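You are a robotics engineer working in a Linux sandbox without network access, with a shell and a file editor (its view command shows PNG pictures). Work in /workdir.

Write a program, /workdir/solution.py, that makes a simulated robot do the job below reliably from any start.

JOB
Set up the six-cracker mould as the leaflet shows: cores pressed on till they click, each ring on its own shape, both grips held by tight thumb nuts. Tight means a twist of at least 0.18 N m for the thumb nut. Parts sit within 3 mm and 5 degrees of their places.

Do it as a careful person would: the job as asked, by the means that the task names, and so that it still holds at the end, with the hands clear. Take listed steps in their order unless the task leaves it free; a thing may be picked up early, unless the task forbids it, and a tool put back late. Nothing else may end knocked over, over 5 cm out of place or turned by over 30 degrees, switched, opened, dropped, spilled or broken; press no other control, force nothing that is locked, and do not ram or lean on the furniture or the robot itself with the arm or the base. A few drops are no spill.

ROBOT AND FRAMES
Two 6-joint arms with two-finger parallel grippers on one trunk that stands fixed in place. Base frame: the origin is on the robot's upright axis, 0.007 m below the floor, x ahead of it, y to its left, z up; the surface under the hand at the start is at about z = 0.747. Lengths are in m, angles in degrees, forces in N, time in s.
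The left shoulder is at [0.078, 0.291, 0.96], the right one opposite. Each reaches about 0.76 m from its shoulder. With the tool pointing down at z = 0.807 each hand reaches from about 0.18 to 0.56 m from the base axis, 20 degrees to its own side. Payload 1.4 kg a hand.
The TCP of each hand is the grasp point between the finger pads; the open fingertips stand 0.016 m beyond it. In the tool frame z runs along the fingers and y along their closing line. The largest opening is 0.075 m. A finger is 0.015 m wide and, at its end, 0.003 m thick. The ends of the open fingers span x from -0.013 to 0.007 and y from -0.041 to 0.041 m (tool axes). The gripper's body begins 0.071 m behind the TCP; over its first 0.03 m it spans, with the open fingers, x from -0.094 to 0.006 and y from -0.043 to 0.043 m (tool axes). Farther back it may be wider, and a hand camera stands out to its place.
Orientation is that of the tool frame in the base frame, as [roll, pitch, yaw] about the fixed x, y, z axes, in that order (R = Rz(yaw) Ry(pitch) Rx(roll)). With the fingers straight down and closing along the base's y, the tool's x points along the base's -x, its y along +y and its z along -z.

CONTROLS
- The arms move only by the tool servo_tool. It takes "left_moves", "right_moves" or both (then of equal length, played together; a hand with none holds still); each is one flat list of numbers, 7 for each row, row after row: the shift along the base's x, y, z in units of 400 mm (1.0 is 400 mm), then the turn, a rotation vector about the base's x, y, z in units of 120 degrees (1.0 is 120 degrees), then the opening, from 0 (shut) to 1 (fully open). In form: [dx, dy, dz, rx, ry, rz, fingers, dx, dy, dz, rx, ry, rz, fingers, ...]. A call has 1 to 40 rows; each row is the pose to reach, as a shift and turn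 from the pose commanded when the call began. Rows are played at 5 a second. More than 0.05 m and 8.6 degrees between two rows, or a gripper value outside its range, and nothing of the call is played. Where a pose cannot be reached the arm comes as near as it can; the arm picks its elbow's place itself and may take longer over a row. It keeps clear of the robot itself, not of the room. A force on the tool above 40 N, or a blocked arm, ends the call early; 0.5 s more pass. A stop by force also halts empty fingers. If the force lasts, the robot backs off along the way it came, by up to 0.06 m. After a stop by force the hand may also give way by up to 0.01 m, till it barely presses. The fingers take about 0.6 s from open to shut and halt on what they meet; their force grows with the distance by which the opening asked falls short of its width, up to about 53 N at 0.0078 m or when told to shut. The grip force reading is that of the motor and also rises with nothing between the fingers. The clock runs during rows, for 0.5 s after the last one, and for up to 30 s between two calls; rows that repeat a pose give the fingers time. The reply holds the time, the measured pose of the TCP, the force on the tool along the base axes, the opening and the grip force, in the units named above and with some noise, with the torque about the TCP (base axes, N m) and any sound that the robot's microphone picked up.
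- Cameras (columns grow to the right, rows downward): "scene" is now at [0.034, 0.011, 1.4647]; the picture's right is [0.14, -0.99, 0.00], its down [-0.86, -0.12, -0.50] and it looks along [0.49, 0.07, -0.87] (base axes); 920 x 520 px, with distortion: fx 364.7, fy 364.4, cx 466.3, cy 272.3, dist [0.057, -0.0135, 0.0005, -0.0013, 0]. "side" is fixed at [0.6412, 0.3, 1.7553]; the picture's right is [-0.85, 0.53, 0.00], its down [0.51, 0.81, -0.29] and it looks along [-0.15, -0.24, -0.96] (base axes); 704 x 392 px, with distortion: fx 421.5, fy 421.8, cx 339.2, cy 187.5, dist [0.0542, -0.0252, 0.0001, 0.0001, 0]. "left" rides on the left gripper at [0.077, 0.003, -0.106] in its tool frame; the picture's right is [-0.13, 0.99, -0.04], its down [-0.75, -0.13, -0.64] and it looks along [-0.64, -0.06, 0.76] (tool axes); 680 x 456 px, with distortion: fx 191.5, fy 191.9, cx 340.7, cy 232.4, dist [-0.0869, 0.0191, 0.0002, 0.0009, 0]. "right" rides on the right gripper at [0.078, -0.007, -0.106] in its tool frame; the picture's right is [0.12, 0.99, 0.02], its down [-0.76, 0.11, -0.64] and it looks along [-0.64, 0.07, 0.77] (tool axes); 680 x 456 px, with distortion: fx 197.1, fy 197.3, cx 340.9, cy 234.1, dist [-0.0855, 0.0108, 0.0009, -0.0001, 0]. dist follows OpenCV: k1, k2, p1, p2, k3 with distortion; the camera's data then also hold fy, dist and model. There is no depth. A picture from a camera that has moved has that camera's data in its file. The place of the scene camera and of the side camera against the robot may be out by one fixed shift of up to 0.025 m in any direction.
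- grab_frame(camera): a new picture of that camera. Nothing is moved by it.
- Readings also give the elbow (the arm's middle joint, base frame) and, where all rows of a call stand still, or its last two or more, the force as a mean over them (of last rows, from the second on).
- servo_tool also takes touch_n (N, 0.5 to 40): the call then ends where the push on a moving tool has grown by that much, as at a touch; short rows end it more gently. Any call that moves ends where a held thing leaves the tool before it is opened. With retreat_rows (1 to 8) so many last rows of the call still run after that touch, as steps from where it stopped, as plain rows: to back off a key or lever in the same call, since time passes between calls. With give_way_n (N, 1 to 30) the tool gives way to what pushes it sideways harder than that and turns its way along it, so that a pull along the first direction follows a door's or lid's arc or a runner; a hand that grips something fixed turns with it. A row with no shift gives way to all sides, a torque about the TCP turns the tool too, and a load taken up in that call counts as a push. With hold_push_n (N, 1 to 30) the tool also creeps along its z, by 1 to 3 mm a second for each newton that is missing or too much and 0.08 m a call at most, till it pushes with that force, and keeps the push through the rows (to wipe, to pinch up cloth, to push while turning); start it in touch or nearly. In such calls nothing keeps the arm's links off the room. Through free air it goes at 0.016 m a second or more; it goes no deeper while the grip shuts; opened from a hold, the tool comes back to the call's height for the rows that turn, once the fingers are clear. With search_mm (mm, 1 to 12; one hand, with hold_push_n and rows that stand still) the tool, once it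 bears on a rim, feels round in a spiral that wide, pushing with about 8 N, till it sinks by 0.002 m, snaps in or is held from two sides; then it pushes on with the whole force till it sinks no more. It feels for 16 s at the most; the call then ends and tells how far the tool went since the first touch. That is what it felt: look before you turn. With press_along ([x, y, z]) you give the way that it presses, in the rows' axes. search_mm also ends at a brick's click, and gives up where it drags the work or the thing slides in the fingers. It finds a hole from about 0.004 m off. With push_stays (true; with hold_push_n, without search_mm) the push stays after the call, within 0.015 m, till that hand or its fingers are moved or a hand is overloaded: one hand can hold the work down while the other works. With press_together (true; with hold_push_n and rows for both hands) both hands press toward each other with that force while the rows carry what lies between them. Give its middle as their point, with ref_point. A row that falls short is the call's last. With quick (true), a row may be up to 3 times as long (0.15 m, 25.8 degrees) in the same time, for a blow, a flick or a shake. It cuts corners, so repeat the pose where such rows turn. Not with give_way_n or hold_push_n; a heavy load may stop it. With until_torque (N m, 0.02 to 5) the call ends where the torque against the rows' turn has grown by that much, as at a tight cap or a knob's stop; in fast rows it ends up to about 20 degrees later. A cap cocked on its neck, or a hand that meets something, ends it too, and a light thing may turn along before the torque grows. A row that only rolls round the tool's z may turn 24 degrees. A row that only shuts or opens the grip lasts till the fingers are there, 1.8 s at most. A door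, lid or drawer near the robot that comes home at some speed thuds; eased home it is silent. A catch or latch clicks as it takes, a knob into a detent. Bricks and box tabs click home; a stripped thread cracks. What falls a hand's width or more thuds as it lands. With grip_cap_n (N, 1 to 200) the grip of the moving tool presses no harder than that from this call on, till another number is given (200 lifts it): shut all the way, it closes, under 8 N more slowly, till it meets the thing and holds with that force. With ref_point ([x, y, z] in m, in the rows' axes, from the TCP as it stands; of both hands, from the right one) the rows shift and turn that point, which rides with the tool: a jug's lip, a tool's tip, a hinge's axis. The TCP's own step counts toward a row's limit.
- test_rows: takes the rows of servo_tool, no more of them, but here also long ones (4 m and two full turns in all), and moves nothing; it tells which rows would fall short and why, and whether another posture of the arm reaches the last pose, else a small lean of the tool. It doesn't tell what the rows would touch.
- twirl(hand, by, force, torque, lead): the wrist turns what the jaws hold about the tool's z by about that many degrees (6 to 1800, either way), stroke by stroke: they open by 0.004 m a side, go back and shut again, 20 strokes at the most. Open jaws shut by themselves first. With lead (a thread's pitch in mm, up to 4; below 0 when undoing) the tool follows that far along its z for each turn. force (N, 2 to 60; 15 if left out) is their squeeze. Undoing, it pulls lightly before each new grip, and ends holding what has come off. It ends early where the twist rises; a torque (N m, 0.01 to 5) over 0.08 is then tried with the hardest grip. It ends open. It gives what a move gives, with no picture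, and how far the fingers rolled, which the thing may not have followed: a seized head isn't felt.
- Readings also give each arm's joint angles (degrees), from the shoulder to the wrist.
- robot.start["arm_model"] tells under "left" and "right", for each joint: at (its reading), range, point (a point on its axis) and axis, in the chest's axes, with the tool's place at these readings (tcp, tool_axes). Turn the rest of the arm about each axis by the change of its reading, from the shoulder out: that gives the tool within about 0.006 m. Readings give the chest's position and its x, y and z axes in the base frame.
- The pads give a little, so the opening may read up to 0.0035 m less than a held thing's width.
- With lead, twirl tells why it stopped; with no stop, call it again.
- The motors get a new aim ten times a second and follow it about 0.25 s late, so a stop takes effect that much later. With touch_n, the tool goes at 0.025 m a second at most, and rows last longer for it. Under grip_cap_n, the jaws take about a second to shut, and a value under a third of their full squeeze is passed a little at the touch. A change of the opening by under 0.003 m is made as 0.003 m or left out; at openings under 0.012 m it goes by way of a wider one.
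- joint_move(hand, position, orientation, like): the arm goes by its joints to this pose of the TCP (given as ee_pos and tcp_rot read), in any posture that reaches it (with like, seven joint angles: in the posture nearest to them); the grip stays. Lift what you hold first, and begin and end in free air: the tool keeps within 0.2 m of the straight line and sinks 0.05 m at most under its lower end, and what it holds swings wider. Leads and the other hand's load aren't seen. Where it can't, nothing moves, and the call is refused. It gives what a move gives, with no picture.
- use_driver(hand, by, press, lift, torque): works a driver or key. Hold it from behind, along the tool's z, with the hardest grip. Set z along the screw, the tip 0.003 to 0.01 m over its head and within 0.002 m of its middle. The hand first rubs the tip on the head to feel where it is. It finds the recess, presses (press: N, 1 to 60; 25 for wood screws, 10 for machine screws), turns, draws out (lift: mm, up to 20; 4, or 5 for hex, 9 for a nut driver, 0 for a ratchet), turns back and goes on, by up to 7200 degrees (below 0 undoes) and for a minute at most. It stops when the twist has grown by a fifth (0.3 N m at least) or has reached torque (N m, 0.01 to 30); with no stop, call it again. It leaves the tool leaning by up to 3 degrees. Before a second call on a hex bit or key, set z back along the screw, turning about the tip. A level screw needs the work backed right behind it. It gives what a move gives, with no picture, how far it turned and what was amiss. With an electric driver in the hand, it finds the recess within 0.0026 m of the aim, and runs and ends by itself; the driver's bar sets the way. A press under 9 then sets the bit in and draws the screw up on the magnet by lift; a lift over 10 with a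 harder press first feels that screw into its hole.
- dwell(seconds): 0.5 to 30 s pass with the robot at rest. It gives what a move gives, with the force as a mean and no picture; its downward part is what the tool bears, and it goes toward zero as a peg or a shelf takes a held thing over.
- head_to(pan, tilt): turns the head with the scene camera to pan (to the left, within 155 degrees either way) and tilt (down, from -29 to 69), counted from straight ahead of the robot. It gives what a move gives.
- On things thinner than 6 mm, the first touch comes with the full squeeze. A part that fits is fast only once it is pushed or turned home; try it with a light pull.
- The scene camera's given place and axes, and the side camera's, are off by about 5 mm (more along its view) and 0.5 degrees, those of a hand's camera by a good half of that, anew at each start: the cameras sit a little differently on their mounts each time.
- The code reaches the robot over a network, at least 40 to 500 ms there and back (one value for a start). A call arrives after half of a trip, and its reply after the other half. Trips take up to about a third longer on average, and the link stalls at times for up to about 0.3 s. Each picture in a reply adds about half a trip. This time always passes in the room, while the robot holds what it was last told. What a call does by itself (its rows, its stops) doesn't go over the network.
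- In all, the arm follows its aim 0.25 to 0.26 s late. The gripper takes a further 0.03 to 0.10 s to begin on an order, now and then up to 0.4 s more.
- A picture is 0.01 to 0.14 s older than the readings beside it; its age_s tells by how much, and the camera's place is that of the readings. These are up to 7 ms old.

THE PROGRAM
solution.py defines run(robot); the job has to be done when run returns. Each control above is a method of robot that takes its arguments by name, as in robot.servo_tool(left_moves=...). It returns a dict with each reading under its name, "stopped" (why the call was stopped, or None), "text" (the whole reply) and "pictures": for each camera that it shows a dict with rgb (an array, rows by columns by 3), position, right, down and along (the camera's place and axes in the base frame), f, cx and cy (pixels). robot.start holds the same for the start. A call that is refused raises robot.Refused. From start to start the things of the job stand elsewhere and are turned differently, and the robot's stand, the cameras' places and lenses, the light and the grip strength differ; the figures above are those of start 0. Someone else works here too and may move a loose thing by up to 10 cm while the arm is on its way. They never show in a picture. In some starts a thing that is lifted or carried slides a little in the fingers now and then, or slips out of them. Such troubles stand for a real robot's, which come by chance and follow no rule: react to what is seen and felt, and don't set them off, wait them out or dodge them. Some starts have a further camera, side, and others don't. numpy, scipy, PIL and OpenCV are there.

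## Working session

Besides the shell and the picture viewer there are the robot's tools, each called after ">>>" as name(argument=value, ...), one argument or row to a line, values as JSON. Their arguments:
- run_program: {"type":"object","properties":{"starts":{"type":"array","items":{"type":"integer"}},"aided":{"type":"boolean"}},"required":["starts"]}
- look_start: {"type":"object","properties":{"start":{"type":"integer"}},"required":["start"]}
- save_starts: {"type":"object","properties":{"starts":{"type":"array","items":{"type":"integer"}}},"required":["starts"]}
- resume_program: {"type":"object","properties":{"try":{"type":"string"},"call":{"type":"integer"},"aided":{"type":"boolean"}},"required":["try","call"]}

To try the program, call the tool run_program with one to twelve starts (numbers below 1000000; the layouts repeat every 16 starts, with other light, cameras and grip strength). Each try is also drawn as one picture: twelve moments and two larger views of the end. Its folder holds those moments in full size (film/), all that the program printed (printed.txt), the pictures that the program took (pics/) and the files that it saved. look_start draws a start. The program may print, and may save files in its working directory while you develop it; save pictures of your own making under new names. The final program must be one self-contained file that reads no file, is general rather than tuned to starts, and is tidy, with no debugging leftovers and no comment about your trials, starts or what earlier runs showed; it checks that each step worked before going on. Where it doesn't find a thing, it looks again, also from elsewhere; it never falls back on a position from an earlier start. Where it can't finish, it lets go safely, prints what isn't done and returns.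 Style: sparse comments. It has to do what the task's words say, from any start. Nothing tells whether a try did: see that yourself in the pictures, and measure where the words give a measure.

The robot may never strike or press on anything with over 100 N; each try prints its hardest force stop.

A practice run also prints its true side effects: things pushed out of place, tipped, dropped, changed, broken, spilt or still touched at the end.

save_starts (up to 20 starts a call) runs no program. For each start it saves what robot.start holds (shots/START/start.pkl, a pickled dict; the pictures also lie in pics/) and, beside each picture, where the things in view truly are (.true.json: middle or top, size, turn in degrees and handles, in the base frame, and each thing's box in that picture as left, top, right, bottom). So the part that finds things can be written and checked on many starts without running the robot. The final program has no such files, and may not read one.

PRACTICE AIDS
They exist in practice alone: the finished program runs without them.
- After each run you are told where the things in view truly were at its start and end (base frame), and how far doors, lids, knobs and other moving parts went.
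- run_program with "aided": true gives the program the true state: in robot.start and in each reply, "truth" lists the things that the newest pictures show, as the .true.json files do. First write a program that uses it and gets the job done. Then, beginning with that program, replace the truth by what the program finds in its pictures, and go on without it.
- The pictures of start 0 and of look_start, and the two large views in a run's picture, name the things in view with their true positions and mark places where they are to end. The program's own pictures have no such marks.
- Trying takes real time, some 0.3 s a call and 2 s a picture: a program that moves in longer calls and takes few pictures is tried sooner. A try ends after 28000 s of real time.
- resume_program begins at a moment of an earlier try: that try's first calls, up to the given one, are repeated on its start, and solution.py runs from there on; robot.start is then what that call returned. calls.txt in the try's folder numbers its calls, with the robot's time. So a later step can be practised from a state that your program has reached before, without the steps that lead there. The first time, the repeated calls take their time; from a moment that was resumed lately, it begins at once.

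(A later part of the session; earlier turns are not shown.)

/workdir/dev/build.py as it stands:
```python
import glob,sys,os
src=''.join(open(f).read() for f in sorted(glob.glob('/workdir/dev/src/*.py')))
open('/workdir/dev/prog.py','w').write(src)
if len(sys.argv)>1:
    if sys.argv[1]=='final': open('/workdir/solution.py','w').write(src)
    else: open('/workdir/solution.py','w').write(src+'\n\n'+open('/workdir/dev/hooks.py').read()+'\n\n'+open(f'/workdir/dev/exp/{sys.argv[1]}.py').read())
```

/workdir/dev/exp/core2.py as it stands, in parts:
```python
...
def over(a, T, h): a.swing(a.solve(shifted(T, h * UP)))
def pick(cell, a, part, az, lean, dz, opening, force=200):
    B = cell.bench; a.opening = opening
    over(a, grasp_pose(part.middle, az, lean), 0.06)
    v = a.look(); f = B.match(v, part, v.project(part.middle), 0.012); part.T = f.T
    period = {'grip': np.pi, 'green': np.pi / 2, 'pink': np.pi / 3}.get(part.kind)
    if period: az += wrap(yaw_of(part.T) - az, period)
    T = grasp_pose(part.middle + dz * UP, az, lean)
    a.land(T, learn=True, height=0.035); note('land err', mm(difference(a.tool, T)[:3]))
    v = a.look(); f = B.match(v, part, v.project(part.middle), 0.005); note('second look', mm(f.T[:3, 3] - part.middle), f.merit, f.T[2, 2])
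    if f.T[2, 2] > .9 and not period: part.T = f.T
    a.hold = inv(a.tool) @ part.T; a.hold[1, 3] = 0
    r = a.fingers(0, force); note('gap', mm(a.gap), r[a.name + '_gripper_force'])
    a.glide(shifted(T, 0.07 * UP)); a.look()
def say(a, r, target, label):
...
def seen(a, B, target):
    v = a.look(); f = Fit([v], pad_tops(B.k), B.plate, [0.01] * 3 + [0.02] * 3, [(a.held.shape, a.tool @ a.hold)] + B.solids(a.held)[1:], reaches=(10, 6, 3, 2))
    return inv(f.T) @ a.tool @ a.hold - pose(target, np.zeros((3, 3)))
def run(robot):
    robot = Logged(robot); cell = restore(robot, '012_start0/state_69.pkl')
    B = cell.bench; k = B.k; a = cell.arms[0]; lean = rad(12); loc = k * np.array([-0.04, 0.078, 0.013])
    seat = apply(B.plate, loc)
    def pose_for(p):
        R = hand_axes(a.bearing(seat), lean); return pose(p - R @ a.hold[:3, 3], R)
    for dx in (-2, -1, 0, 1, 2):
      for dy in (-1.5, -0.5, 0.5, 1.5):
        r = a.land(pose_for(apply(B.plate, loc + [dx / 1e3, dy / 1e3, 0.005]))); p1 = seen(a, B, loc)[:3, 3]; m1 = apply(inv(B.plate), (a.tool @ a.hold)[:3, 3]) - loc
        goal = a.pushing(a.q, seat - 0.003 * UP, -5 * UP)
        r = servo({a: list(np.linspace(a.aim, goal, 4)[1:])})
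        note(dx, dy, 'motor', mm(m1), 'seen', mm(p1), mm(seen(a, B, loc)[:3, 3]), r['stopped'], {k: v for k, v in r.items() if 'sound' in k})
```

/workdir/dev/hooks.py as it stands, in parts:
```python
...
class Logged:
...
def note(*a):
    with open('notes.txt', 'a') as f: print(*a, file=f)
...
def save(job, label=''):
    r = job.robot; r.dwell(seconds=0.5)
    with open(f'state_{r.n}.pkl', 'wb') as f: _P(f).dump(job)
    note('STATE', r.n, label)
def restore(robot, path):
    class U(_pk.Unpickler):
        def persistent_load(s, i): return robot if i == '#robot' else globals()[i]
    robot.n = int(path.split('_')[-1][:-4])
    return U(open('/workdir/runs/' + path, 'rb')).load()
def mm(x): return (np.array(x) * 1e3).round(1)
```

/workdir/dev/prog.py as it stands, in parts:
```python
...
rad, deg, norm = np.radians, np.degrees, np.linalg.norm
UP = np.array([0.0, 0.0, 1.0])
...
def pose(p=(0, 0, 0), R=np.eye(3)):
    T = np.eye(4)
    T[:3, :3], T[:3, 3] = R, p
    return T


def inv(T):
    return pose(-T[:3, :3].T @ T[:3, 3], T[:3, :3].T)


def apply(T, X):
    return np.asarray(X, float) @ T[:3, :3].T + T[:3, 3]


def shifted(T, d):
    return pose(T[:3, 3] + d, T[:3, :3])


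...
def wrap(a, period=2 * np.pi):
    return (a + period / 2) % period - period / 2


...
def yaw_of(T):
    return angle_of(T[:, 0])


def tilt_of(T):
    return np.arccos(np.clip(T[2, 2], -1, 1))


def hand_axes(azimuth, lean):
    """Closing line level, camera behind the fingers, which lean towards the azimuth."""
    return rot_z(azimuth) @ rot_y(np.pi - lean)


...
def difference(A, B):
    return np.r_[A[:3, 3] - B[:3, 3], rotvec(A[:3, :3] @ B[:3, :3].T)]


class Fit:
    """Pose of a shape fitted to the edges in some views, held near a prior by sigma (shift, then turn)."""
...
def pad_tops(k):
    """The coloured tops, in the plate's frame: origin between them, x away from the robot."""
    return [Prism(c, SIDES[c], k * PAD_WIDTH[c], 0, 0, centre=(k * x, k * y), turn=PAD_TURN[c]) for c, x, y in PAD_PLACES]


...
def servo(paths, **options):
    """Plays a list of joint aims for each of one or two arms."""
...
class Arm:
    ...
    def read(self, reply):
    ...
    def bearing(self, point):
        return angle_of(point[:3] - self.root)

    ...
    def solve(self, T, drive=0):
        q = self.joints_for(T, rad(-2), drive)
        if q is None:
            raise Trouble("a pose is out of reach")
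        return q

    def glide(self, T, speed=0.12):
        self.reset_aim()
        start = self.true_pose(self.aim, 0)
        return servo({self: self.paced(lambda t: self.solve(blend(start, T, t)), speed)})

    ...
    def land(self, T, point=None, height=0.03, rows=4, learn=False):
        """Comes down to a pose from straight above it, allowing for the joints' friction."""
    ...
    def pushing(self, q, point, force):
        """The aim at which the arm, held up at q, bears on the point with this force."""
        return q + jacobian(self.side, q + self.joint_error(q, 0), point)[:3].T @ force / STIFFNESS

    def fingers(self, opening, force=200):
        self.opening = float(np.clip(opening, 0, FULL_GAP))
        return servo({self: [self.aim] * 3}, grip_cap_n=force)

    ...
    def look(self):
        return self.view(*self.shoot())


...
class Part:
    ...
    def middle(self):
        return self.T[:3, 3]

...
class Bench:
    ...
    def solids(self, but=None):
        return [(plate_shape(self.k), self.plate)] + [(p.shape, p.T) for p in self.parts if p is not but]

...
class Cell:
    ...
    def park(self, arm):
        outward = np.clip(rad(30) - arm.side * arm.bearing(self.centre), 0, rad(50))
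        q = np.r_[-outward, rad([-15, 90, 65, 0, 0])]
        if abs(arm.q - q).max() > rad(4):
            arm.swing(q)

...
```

>>> resume_program(
  try="runs/012_start0",
  call=69,
)

```text
start 0: the program ran to its end; ended at 166 s after 80 calls; force stops 0; side effects: gm core2 is still touched; picture: runs/013_start0/film.png
truly, at the start (base frame, m): round ring middle [0.702, 0.274, 0.761], turned -53.0 degrees; six-sided ring middle [0.529, 0.263, 0.765], turned -44.0 degrees; square ring middle [0.452, 0.314, 0.765], turned -28.0 degrees; round ring middle [0.447, -0.223, 0.765], turned -37.0 degrees; six-sided ring middle [0.354, -0.178, 0.765], turned 37.0 degrees; square ring middle [0.57, -0.22, 0.765], turned -106.0 degrees; wooden grip middle [0.429, 0.158, 0.765], turned 63.0 degrees; wooden grip middle [0.37, -0.025, 0.765], turned 86.0 degrees; mould core middle [0.393, 0.211, 0.764], turned 46.0 degrees; mould core middle [0.292, 0.14, 0.755], turned -129.0 degrees; mould core middle [0.332, 0.107, 0.768], turned 144.0 degrees; mould core middle [0.322, 0.064, 0.764], turned 60.0 degrees; mould core middle [0.316, -0.01, 0.764], turned 74.0 degrees; mould core middle [0.319, -0.083, 0.764], turned -97.0 degrees; thumb nut middle [0.322, 0.266, 0.754], turned -180.0 degrees; thumb nut middle [0.277, -0.143, 0.763], turned 152.0 degrees
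truly, at the end (base frame, m): round ring middle [0.702, 0.274, 0.761], turned -53.0 degrees; six-sided ring middle [0.529, 0.263, 0.765], turned -44.0 degrees; square ring middle [0.452, 0.314, 0.765], turned -28.0 degrees; round ring middle [0.447, -0.223, 0.765], turned -37.0 degrees; six-sided ring middle [0.354, -0.178, 0.765], turned 37.0 degrees; square ring middle [0.57, -0.22, 0.765], turned -106.0 degrees; wooden grip middle [0.429, 0.158, 0.765], turned 63.0 degrees; wooden grip middle [0.37, -0.025, 0.765], turned 86.0 degrees; mould core middle [0.394, 0.212, 0.764], turned 53.0 degrees; mould core middle [0.292, 0.14, 0.755], turned -129.0 degrees; mould core middle [0.519, 0.11, 0.8], turned 157.0 degrees; mould core middle [0.323, 0.065, 0.764], turned 51.0 degrees; mould core middle [0.317, -0.008, 0.764], turned 61.0 degrees; mould core middle [0.319, -0.085, 0.764], turned -82.0 degrees; thumb nut middle [0.322, 0.266, 0.754], turned -180.0 degrees; thumb nut middle [0.277, -0.143, 0.763], turned 152.0 degrees
```

```bash
cd /workdir && cat $(ls -d runs/* | tail -1)/notes.txt
```

```text
-2 -1.5 motor [-2.   0.3  6.8] seen [-2.   0.3  7.3] [-1.9  0.3  1.4] None {}
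-2 -0.5 motor [-2.   0.4  5.5] seen [-2.1  0.3  5.9] [-1.9  0.3  1.4] None {}
-2 0.5 motor [-2.   0.1  6.2] seen [-1.7  0.3  6.9] [-2.   0.3  1.5] None {}
-2 1.5 motor [-1.9  0.5  5.3] seen [-1.9  0.5  5.5] [-2.   0.4  1.4] None {}
-1 -1.5 motor [ 0.1 -1.3  9.5] seen [ 0.1 -1.1  9.7] [ 0.  -1.1  9.7] None {}
-1 -0.5 motor [-2.3  0.3  5.9] seen [-2.1  0.4  6.6] [-2.   0.3  1.2] None {}
-1 0.5 motor [-1.5  0.5  6.8] seen [-1.4  0.4  7.3] [-1.9  0.4  1.3] None {}
-1 1.5 motor [-0.8  1.7  9.1] seen [-0.3  1.7  9.7] [-0.3  1.7  9.7] None {}
0 -1.5 motor [ 0.3 -1.4  9.1] seen [ 0.5 -1.1  9.6] [ 0.5 -1.1  9.5] None {}
0 -0.5 motor [ 1.9 -1.1  8.7] seen [ 2.1 -1.1  9.5] [ 2.1 -1.1  9.4] None {}
0 0.5 motor [-1.3  0.2  7.3] seen [-1.   0.3  7.9] [-1.8  0.3  1.1] None {}
0 1.5 motor [1.1 1.1 8.9] seen [1.4 1.1 9.5] [1.4 1.1 9.4] None {}
1 -1.5 motor [ 1.1 -1.6  8.9] seen [ 1.3 -1.7  9.3] [ 1.3 -1.7  9.3] None {}
1 -0.5 motor [ 1.2 -0.   8.8] seen [1.3 0.2 9.1] [1.3 0.2 9.2] None {}
1 0.5 motor [1.5 0.7 8.4] seen [1.6 1.  9.2] [1.6 0.9 9.1] None {}
1 1.5 motor [2.2 1.3 8.7] seen [2.1 1.5 9. ] [2.  1.5 9. ] None {}
2 -1.5 motor [ 3.2 -2.   8.5] seen [ 3.4 -1.8  8.9] [ 3.3 -1.8  8.9] None {}
2 -0.5 motor [ 3.2 -1.8  8.4] seen [ 3.4 -1.6  8.7] [ 3.4 -1.6  8.7] None {}
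2 0.5 motor [2.4 0.9 8.5] seen [2.2 1.  8.8] [2.2 1.  8.8] None {}
2 1.5 motor [4.  1.4 8.1] seen [4.2 1.6 8.6] [4.3 1.6 8.5] None {}
```

```bash
cd /workdir
cat >> dev/exp/base.txt <<'E'
def in_hand(a, lean, views):
    G = pose(R=hand_axes(0, lean)); vs = []
    import copy
    for v in views:
        w = copy.copy(v); w.T = G @ a.camera_mount; vs.append(w)
    f = Fit(vs, a.held.shape, G @ a.hold, [0.004, 0.0003, 0.001, 0.005, 0.03, 0.01], reaches=(6, 4, 3, 2))
    note('in hand', mm(difference(f.T, G @ a.hold)), round(f.merit, 2)); a.hold = inv(G) @ f.T
def heard(r): return [l for l in r['text'].split('\n') if not l.startswith(('t:', 'left', 'right', 'chest', 'head'))]
def push(a, B, loc, F, label):
    goal = a.pushing(a.rest, apply(B.plate, loc), -F * UP)
    r = servo({a: list(np.linspace(a.aim, goal, 4)[1:])}); P = seen(a, B, loc)
    note(label, a.robot.n, F, mm(P[:3, 3]), 'tilt %.1f yaw %.1f' % (deg(tilt_of(P)), deg(yaw_of(P))), r['stopped'], heard(r)); return P[2, 3]
def insert(cell, a, lean, loc, az, entry, tol):
    B = cell.bench; seat = apply(B.plate, loc)
    def pose_for(p):
        R = hand_axes(az, lean); return pose(apply(B.plate, p) - R @ a.hold[:3, 3], R)
    v0 = a.look(); a.glide(shifted(a.tool, 0.02 * UP)); over(a, pose_for(loc), entry + 0.03)
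    a.land(pose_for(loc + (entry + 0.008) * UP), learn=True); v = a.look(); in_hand(a, lean, [v0, v])
    f = Fit([v], pad_tops(B.k), B.plate, [0.002] * 3 + [0.003] * 2 + [0.01], [(a.held.shape, a.tool @ a.hold)] + B.solids(a.held)[1:]); note('plate', mm(difference(f.T, B.plate)), f.count); B.plate = f.T
    for d in [(0, 0), (0, 0), (2, 0), (-2, 0), (0, 2), (0, -2)]:
        a.land(pose_for(loc + [d[0] / 1e3, d[1] / 1e3, entry - 0.005])); a.rest = a.solve(pose_for(loc))
        if push(a, B, loc, 4, a.held.kind) < tol: return
def release(cell, a, opening):
    servo({a: list(np.linspace(a.aim, a.rest, 6)[1:])}); a.held.T = a.tool @ a.hold
    a.fingers(opening); a.glide(shifted(a.tool, 0.05 * UP)); a.look(); note('released', a.robot.n)
E
python3 - <<'E'
base=open('/workdir/dev/exp/base.txt').read().replace("    a.glide(shifted(T, 0.07 * UP)); a.look()","    a.glide(shifted(T, 0.07 * UP)); a.held = part")
open('/workdir/dev/exp/base.txt','w').write(base)
open('/workdir/dev/exp/core2.py','w').write(base+'''def run(robot):
    robot = Logged(robot); cell = restore(robot, '012_start0/state_58.pkl')
    B = cell.bench; k = B.k; a = cell.arms[0]; lean = rad(12)
    def near(kind, *p): return min([x for x in B.parts if x.kind == kind], key=lambda x: norm(x.middle[:2] - p))
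    part = near('core', .332, .107); pick(cell, a, part, a.bearing(part.middle), lean, 0.002, 0.04)
    loc = k * np.array([-0.04, 0.078, 0.013]); insert(cell, a, lean, loc, a.bearing(apply(B.plate, loc)), 0.01, 0.006)
    for F in (8, 12, 16, 20, 25, 30): push(a, B, loc, F, 'press')
    release(cell, a, 0.04); cell.park(a); a = cell.arms[1]; yaw = yaw_of(B.plate)
    part = near('pink', .354, -.178); b = a.bearing(part.middle); pick(cell, a, part, b + wrap(yaw_of(part.T) - b, np.pi / 3), lean, 0.004, 0.075)
    loc = k * np.array([-0.04, 0, 0.004]); insert(cell, a, lean, loc, yaw + np.pi / 3, 0.006, 0.002); release(cell, a, 0.062)
    part = near('grip', .37, -.025); b = a.bearing(part.middle); pick(cell, a, part, b + wrap(yaw_of(part.T) - b, np.pi), lean, 0.002, 0.06)
    loc = k * np.array([0, -0.146, 0.004]); insert(cell, a, lean, loc, yaw, 0.029, 0.02); push(a, B, loc, 8, 'grip'); release(cell, a, 0.05)
    lean = rad(15); part = near('nut', .277, -.143); pick(cell, a, part, a.bearing(part.middle), lean, 0.004, 0.05)
    loc = k * np.array([0, -0.146, 0.0215]); insert(cell, a, lean, loc, a.bearing(apply(B.plate, loc)) + rad(80), 0.009, 0.02); save(cell, 'nut on stud')
''')
E
python3 dev/build.py core2
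```

```text
(no output)
```

>>> resume_program(
  try="runs/012_start0",
  call=58,
)

```text
start 0: the program crashed; ended at 123 s after 39 calls; force stops 0; side effects: gm ring4 is still touched; picture: runs/014_start0/film.png
truly, at the start (base frame, m): round ring middle [0.702, 0.274, 0.761], turned -53.0 degrees; six-sided ring middle [0.529, 0.263, 0.765], turned -44.0 degrees; square ring middle [0.452, 0.314, 0.765], turned -28.0 degrees; round ring middle [0.447, -0.223, 0.765], turned -37.0 degrees; six-sided ring middle [0.354, -0.178, 0.765], turned 37.0 degrees; square ring middle [0.57, -0.22, 0.765], turned -106.0 degrees; wooden grip middle [0.429, 0.158, 0.765], turned 63.0 degrees; wooden grip middle [0.37, -0.025, 0.765], turned 86.0 degrees; mould core middle [0.393, 0.211, 0.764], turned 46.0 degrees; mould core middle [0.292, 0.14, 0.755], turned -129.0 degrees; mould core middle [0.332, 0.107, 0.768], turned 144.0 degrees; mould core middle [0.322, 0.064, 0.764], turned 60.0 degrees; mould core middle [0.316, -0.01, 0.764], turned 74.0 degrees; mould core middle [0.319, -0.083, 0.764], turned -97.0 degrees; thumb nut middle [0.322, 0.266, 0.754], turned -180.0 degrees; thumb nut middle [0.277, -0.143, 0.763], turned 152.0 degrees
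truly, at the end (base frame, m): round ring middle [0.702, 0.274, 0.761], turned -53.0 degrees; six-sided ring middle [0.529, 0.263, 0.765], turned -44.0 degrees; square ring middle [0.452, 0.314, 0.765], turned -28.0 degrees; round ring middle [0.447, -0.223, 0.765], turned -37.0 degrees; six-sided ring middle [0.35, -0.179, 0.846], turned 37.0 degrees; square ring middle [0.57, -0.22, 0.765], turned -106.0 degrees; wooden grip middle [0.429, 0.158, 0.765], turned 63.0 degrees; wooden grip middle [0.37, -0.025, 0.765], turned 86.0 degrees; mould core middle [0.394, 0.212, 0.764], turned 53.0 degrees; mould core middle [0.292, 0.14, 0.755], turned -129.0 degrees; mould core middle [0.513, 0.11, 0.79], turned 156.0 degrees; mould core middle [0.323, 0.065, 0.764], turned 51.0 degrees; mould core middle [0.317, -0.008, 0.764], turned 61.0 degrees; mould core middle [0.319, -0.085, 0.764], turned -82.0 degrees; thumb nut middle [0.322, 0.266, 0.754], turned -180.0 degrees; thumb nut middle [0.277, -0.143, 0.763], turned 152.0 degrees
Traceback (most recent call last):
  File "solution.py", line 1142, in run
    loc = k * np.array([-0.04, 0, 0.004]); insert(cell, a, lean, loc, yaw + np.pi / 3, 0.006, 0.002); release(cell, a, 0.062)
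                                           ~~~~~~^^^^^^^^^^^^^^^^^^^^^^^^^^^^^^^^^^^^^^^^^^^^^^^^^^^
  File "solution.py", line 1124, in insert
    v0 = a.look(); a.glide(shifted(a.tool, 0.02 * UP)); over(a, pose_for(loc), entry + 0.03)
                                                        ~~~~^^^^^^^^^^^^^^^^^^^^^^^^^^^^^^^^
  File "solution.py", line 1088, in over
    def over(a, T, h): a.swing(a.solve(shifted(T, h * UP)))
                               ~~~~~~~^^^^^^^^^^^^^^^^^^^^
  File "solution.py", line 661, in solve
    raise Trouble("a pose is out of reach")
<run_path>.Trouble: a pose is out of reach
```

```bash
cd /workdir && cat $(ls -d runs/* | tail -1)/notes.txt
```

```text
land err [-0.7 -0.3 -0.5]
second look [-1.8 -0.7 -0. ] 0.4925986819797092 0.9999999998537589
gap 16.3 52.9
in hand [ 5.3 -0.1 -0.2 -0.1 -9.   0. ] 0.34
plate [-0.6 -1.  -0.2 -0.1 -0.  -0.8] 183
core 72 4 [ 0.7 -0.4  0.3] tilt 1.1 yaw 17.0 None []
press 74 8 [ 0.7 -0.4  0.2] tilt 1.1 yaw 17.0 None []
press 76 12 [ 0.6 -0.4  0.2] tilt 0.9 yaw 17.0 None []
press 78 16 [ 0.7 -0.4 -0. ] tilt 1.2 yaw 16.9 None []
press 80 20 [ 1.  -0.3 -0.9] tilt 1.0 yaw 17.0 None ['heard: snap']
press 82 25 [ 1.  -0.3 -1. ] tilt 1.1 yaw 17.0 None []
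press 84 30 [ 1.1 -0.3 -1.1] tilt 0.8 yaw 17.0 None []
released 88
land err [-0.9  0.4 -0.3]
second look [-0.3  0.3 -0.3] 0.7500675796368801 0.9999997762608506
gap 51.0 52.9
```

```bash
cd /workdir && sed -i "s/a = cell.arms\[1\]; yaw = yaw_of(B.plate)/a = cell.arms[1]; yaw = yaw_of(B.plate); lean = rad(23)/; s/for F in (8, 12, 16, 20, 25, 30)/for F in (17, 18, 19, 20)/" dev/exp/core2.py && python3 dev/build.py core2
```

```text
(no output)
```

>>> resume_program(
  try="runs/012_start0",
  call=58,
)

```text
start 0: the program ran to its end; ended at 180 s after 83 calls; force stops 0; side effects: gm nut1 is still touched; picture: runs/015_start0/film.png
truly, at the start (base frame, m): round ring middle [0.702, 0.274, 0.761], turned -53.0 degrees; six-sided ring middle [0.529, 0.263, 0.765], turned -44.0 degrees; square ring middle [0.452, 0.314, 0.765], turned -28.0 degrees; round ring middle [0.447, -0.223, 0.765], turned -37.0 degrees; six-sided ring middle [0.354, -0.178, 0.765], turned 37.0 degrees; square ring middle [0.57, -0.22, 0.765], turned -106.0 degrees; wooden grip middle [0.429, 0.158, 0.765], turned 63.0 degrees; wooden grip middle [0.37, -0.025, 0.765], turned 86.0 degrees; mould core middle [0.393, 0.211, 0.764], turned 46.0 degrees; mould core middle [0.292, 0.14, 0.755], turned -129.0 degrees; mould core middle [0.332, 0.107, 0.768], turned 144.0 degrees; mould core middle [0.322, 0.064, 0.764], turned 60.0 degrees; mould core middle [0.316, -0.01, 0.764], turned 74.0 degrees; mould core middle [0.319, -0.083, 0.764], turned -97.0 degrees; thumb nut middle [0.322, 0.266, 0.754], turned -180.0 degrees; thumb nut middle [0.277, -0.143, 0.763], turned 152.0 degrees
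truly, at the end (base frame, m): round ring middle [0.702, 0.274, 0.761], turned -53.0 degrees; six-sided ring middle [0.529, 0.263, 0.765], turned -44.0 degrees; square ring middle [0.452, 0.314, 0.765], turned -28.0 degrees; round ring middle [0.447, -0.223, 0.765], turned -37.0 degrees; six-sided ring middle [0.497, 0.036, 0.781], turned 78.0 degrees; square ring middle [0.57, -0.22, 0.765], turned -106.0 degrees; wooden grip middle [0.429, 0.158, 0.765], turned 63.0 degrees; wooden grip middle [0.506, -0.109, 0.781], turned -12.0 degrees; mould core middle [0.394, 0.212, 0.764], turned 53.0 degrees; mould core middle [0.292, 0.14, 0.755], turned -129.0 degrees; mould core middle [0.513, 0.11, 0.79], turned 157.0 degrees; mould core middle [0.323, 0.065, 0.764], turned 51.0 degrees; mould core middle [0.317, -0.008, 0.764], turned 61.0 degrees; mould core middle [0.319, -0.085, 0.764], turned -82.0 degrees; thumb nut middle [0.322, 0.266, 0.754], turned -180.0 degrees; thumb nut middle [0.507, -0.11, 0.808], turned -142.0 degrees
```

```bash
cd /workdir && cat $(ls -d runs/* | tail -1)/notes.txt
```

```text
land err [-1.4 -0.2 -1.1]
second look [-0.8 -0.3 -0. ] 0.38725516001383464 0.9999999994421216
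gap 16.3 53.3
in hand [ 3.5 -0.1 -0.2 -0.1 -6.7  0. ] 0.27
plate [-0.7 -1.  -0.4  0.4 -0.1 -0.4] 179
core 72 4 [-0.1 -0.1  1.2] tilt 1.1 yaw 29.1 None []
press 74 17 [-0.1 -0.2  0.9] tilt 1.0 yaw 29.1 None []
press 76 18 [-0.1 -0.2  0.9] tilt 1.0 yaw 29.1 None []
press 78 19 [ 0.3 -0.1 -0. ] tilt 1.3 yaw 29.1 None ['heard: snap']
press 80 20 [ 0.2 -0.1 -0. ] tilt 1.3 yaw 29.1 None []
released 84
land err [-0.7  0.3 -1.1]
second look [-1.6 -0.2 -0.3] 0.46340620040893554 0.9999992235585923
gap 51.0 53.3
in hand [ 0.6  0.3 -2.  -0.1 -4.8  1.1] 0.76
plate [ 0.3  2.3  1.3  1.8 -1.3  0. ] 184
pink 99 4 [ 0.1  0.2 -1.2] tilt 0.3 yaw 60.1 None []
released 103
land err [-1.1  0.6 -1.3]
second look [-1.9  0.9 -0.2] 0.8413062428319177 0.999999989593476
gap 34.0 52.9
in hand [ 1.2  0.1 -0.5 -0.1 -8.  -2.4] 0.81
plate [ 0.5 -1.7 -1.5 -2.8  1.4  2.1] 183
grip 117 4 [ 1.   1.7 28.5] tilt 1.5 yaw 0.2 None []
grip 120 4 [-0.1 -1.  -1.1] tilt 0.5 yaw -0.3 None []
grip 122 8 [-0.1 -1.  -1.3] tilt 0.6 yaw -0.3 None []
released 126
land err [ 0.4 -0.3  0. ]
second look [-1.  -0.4 -0. ] 0.6543050810348157 0.9999999861830803
gap 23.8 53.3
in hand [ 0.8  0.1 -0.5 -0.  20.   0.1] 0.79
plate [-2.6  1.3  2.   1.6 -0.1 -0.5] 111
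nut 140 4 [ 0.8  0.1 10.2] tilt 1.8 yaw 93.1 None []
STATE 141 nut on stud
```

```bash
cd /workdir && wc -l dev/src/*.py dev/*.py dev/exp/* && ls runs
```

```text
   149 dev/src/a_geometry.py
   319 dev/src/b_vision.py
    58 dev/src/c_parts.py
   188 dev/src/d_arm.py
    78 dev/src/e_calib.py
   171 dev/src/f_bench.py
    74 dev/src/h_job.py
     6 dev/build.py
    34 dev/c1.py
    51 dev/c2.py
     8 dev/c3.py
    39 dev/c4.py
    14 dev/c5.py
    31 dev/c6.py
    72 dev/cal0.py
    29 dev/cal1.py
    30 dev/cal2.py
    14 dev/col0.py
    38 dev/common.py
     5 dev/crop.py
    40 dev/data.py
    11 dev/fing0.py
    43 dev/hooks.py
    10 dev/j1.py
    39 dev/kin.py
    18 dev/kin0.py
    11 dev/list.py
     9 dev/mont.py
    12 dev/o1.py
    26 dev/o2.py
    19 dev/o3.py
  1037 dev/prog.py
    33 dev/rob.py
     5 dev/s0.py
     8 dev/s1.py
    26 dev/s2.py
    12 dev/s3.py
    19 dev/s4.py
    13 dev/s5.py
    25 dev/s6.py
    24 dev/s7.py
    13 dev/tile.py
    13 dev/v0.py
    38 dev/viz.py
    48 dev/exp/base.txt
    43 dev/exp/core1.py
    62 dev/exp/core2.py
    44 dev/exp/data.py
    25 dev/exp/settle.py
  3134 total
003_start0
004_start0
005_start0
006_start0
006_start16
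007_start0
008_start0
008_start2
009_start11
009_start12
009_start13
009_start14
009_start17
009_start2
009_start3
009_start31
009_start4
009_start5
009_start8
009_start9
010_start0
010_start5
011_start0
011_start1
011_start10
011_start12
011_start13
011_start15
011_start2
011_start21
011_start4
011_start6
011_start7
011_start8
012_start0
013_start0
014_start0
015_start0
```

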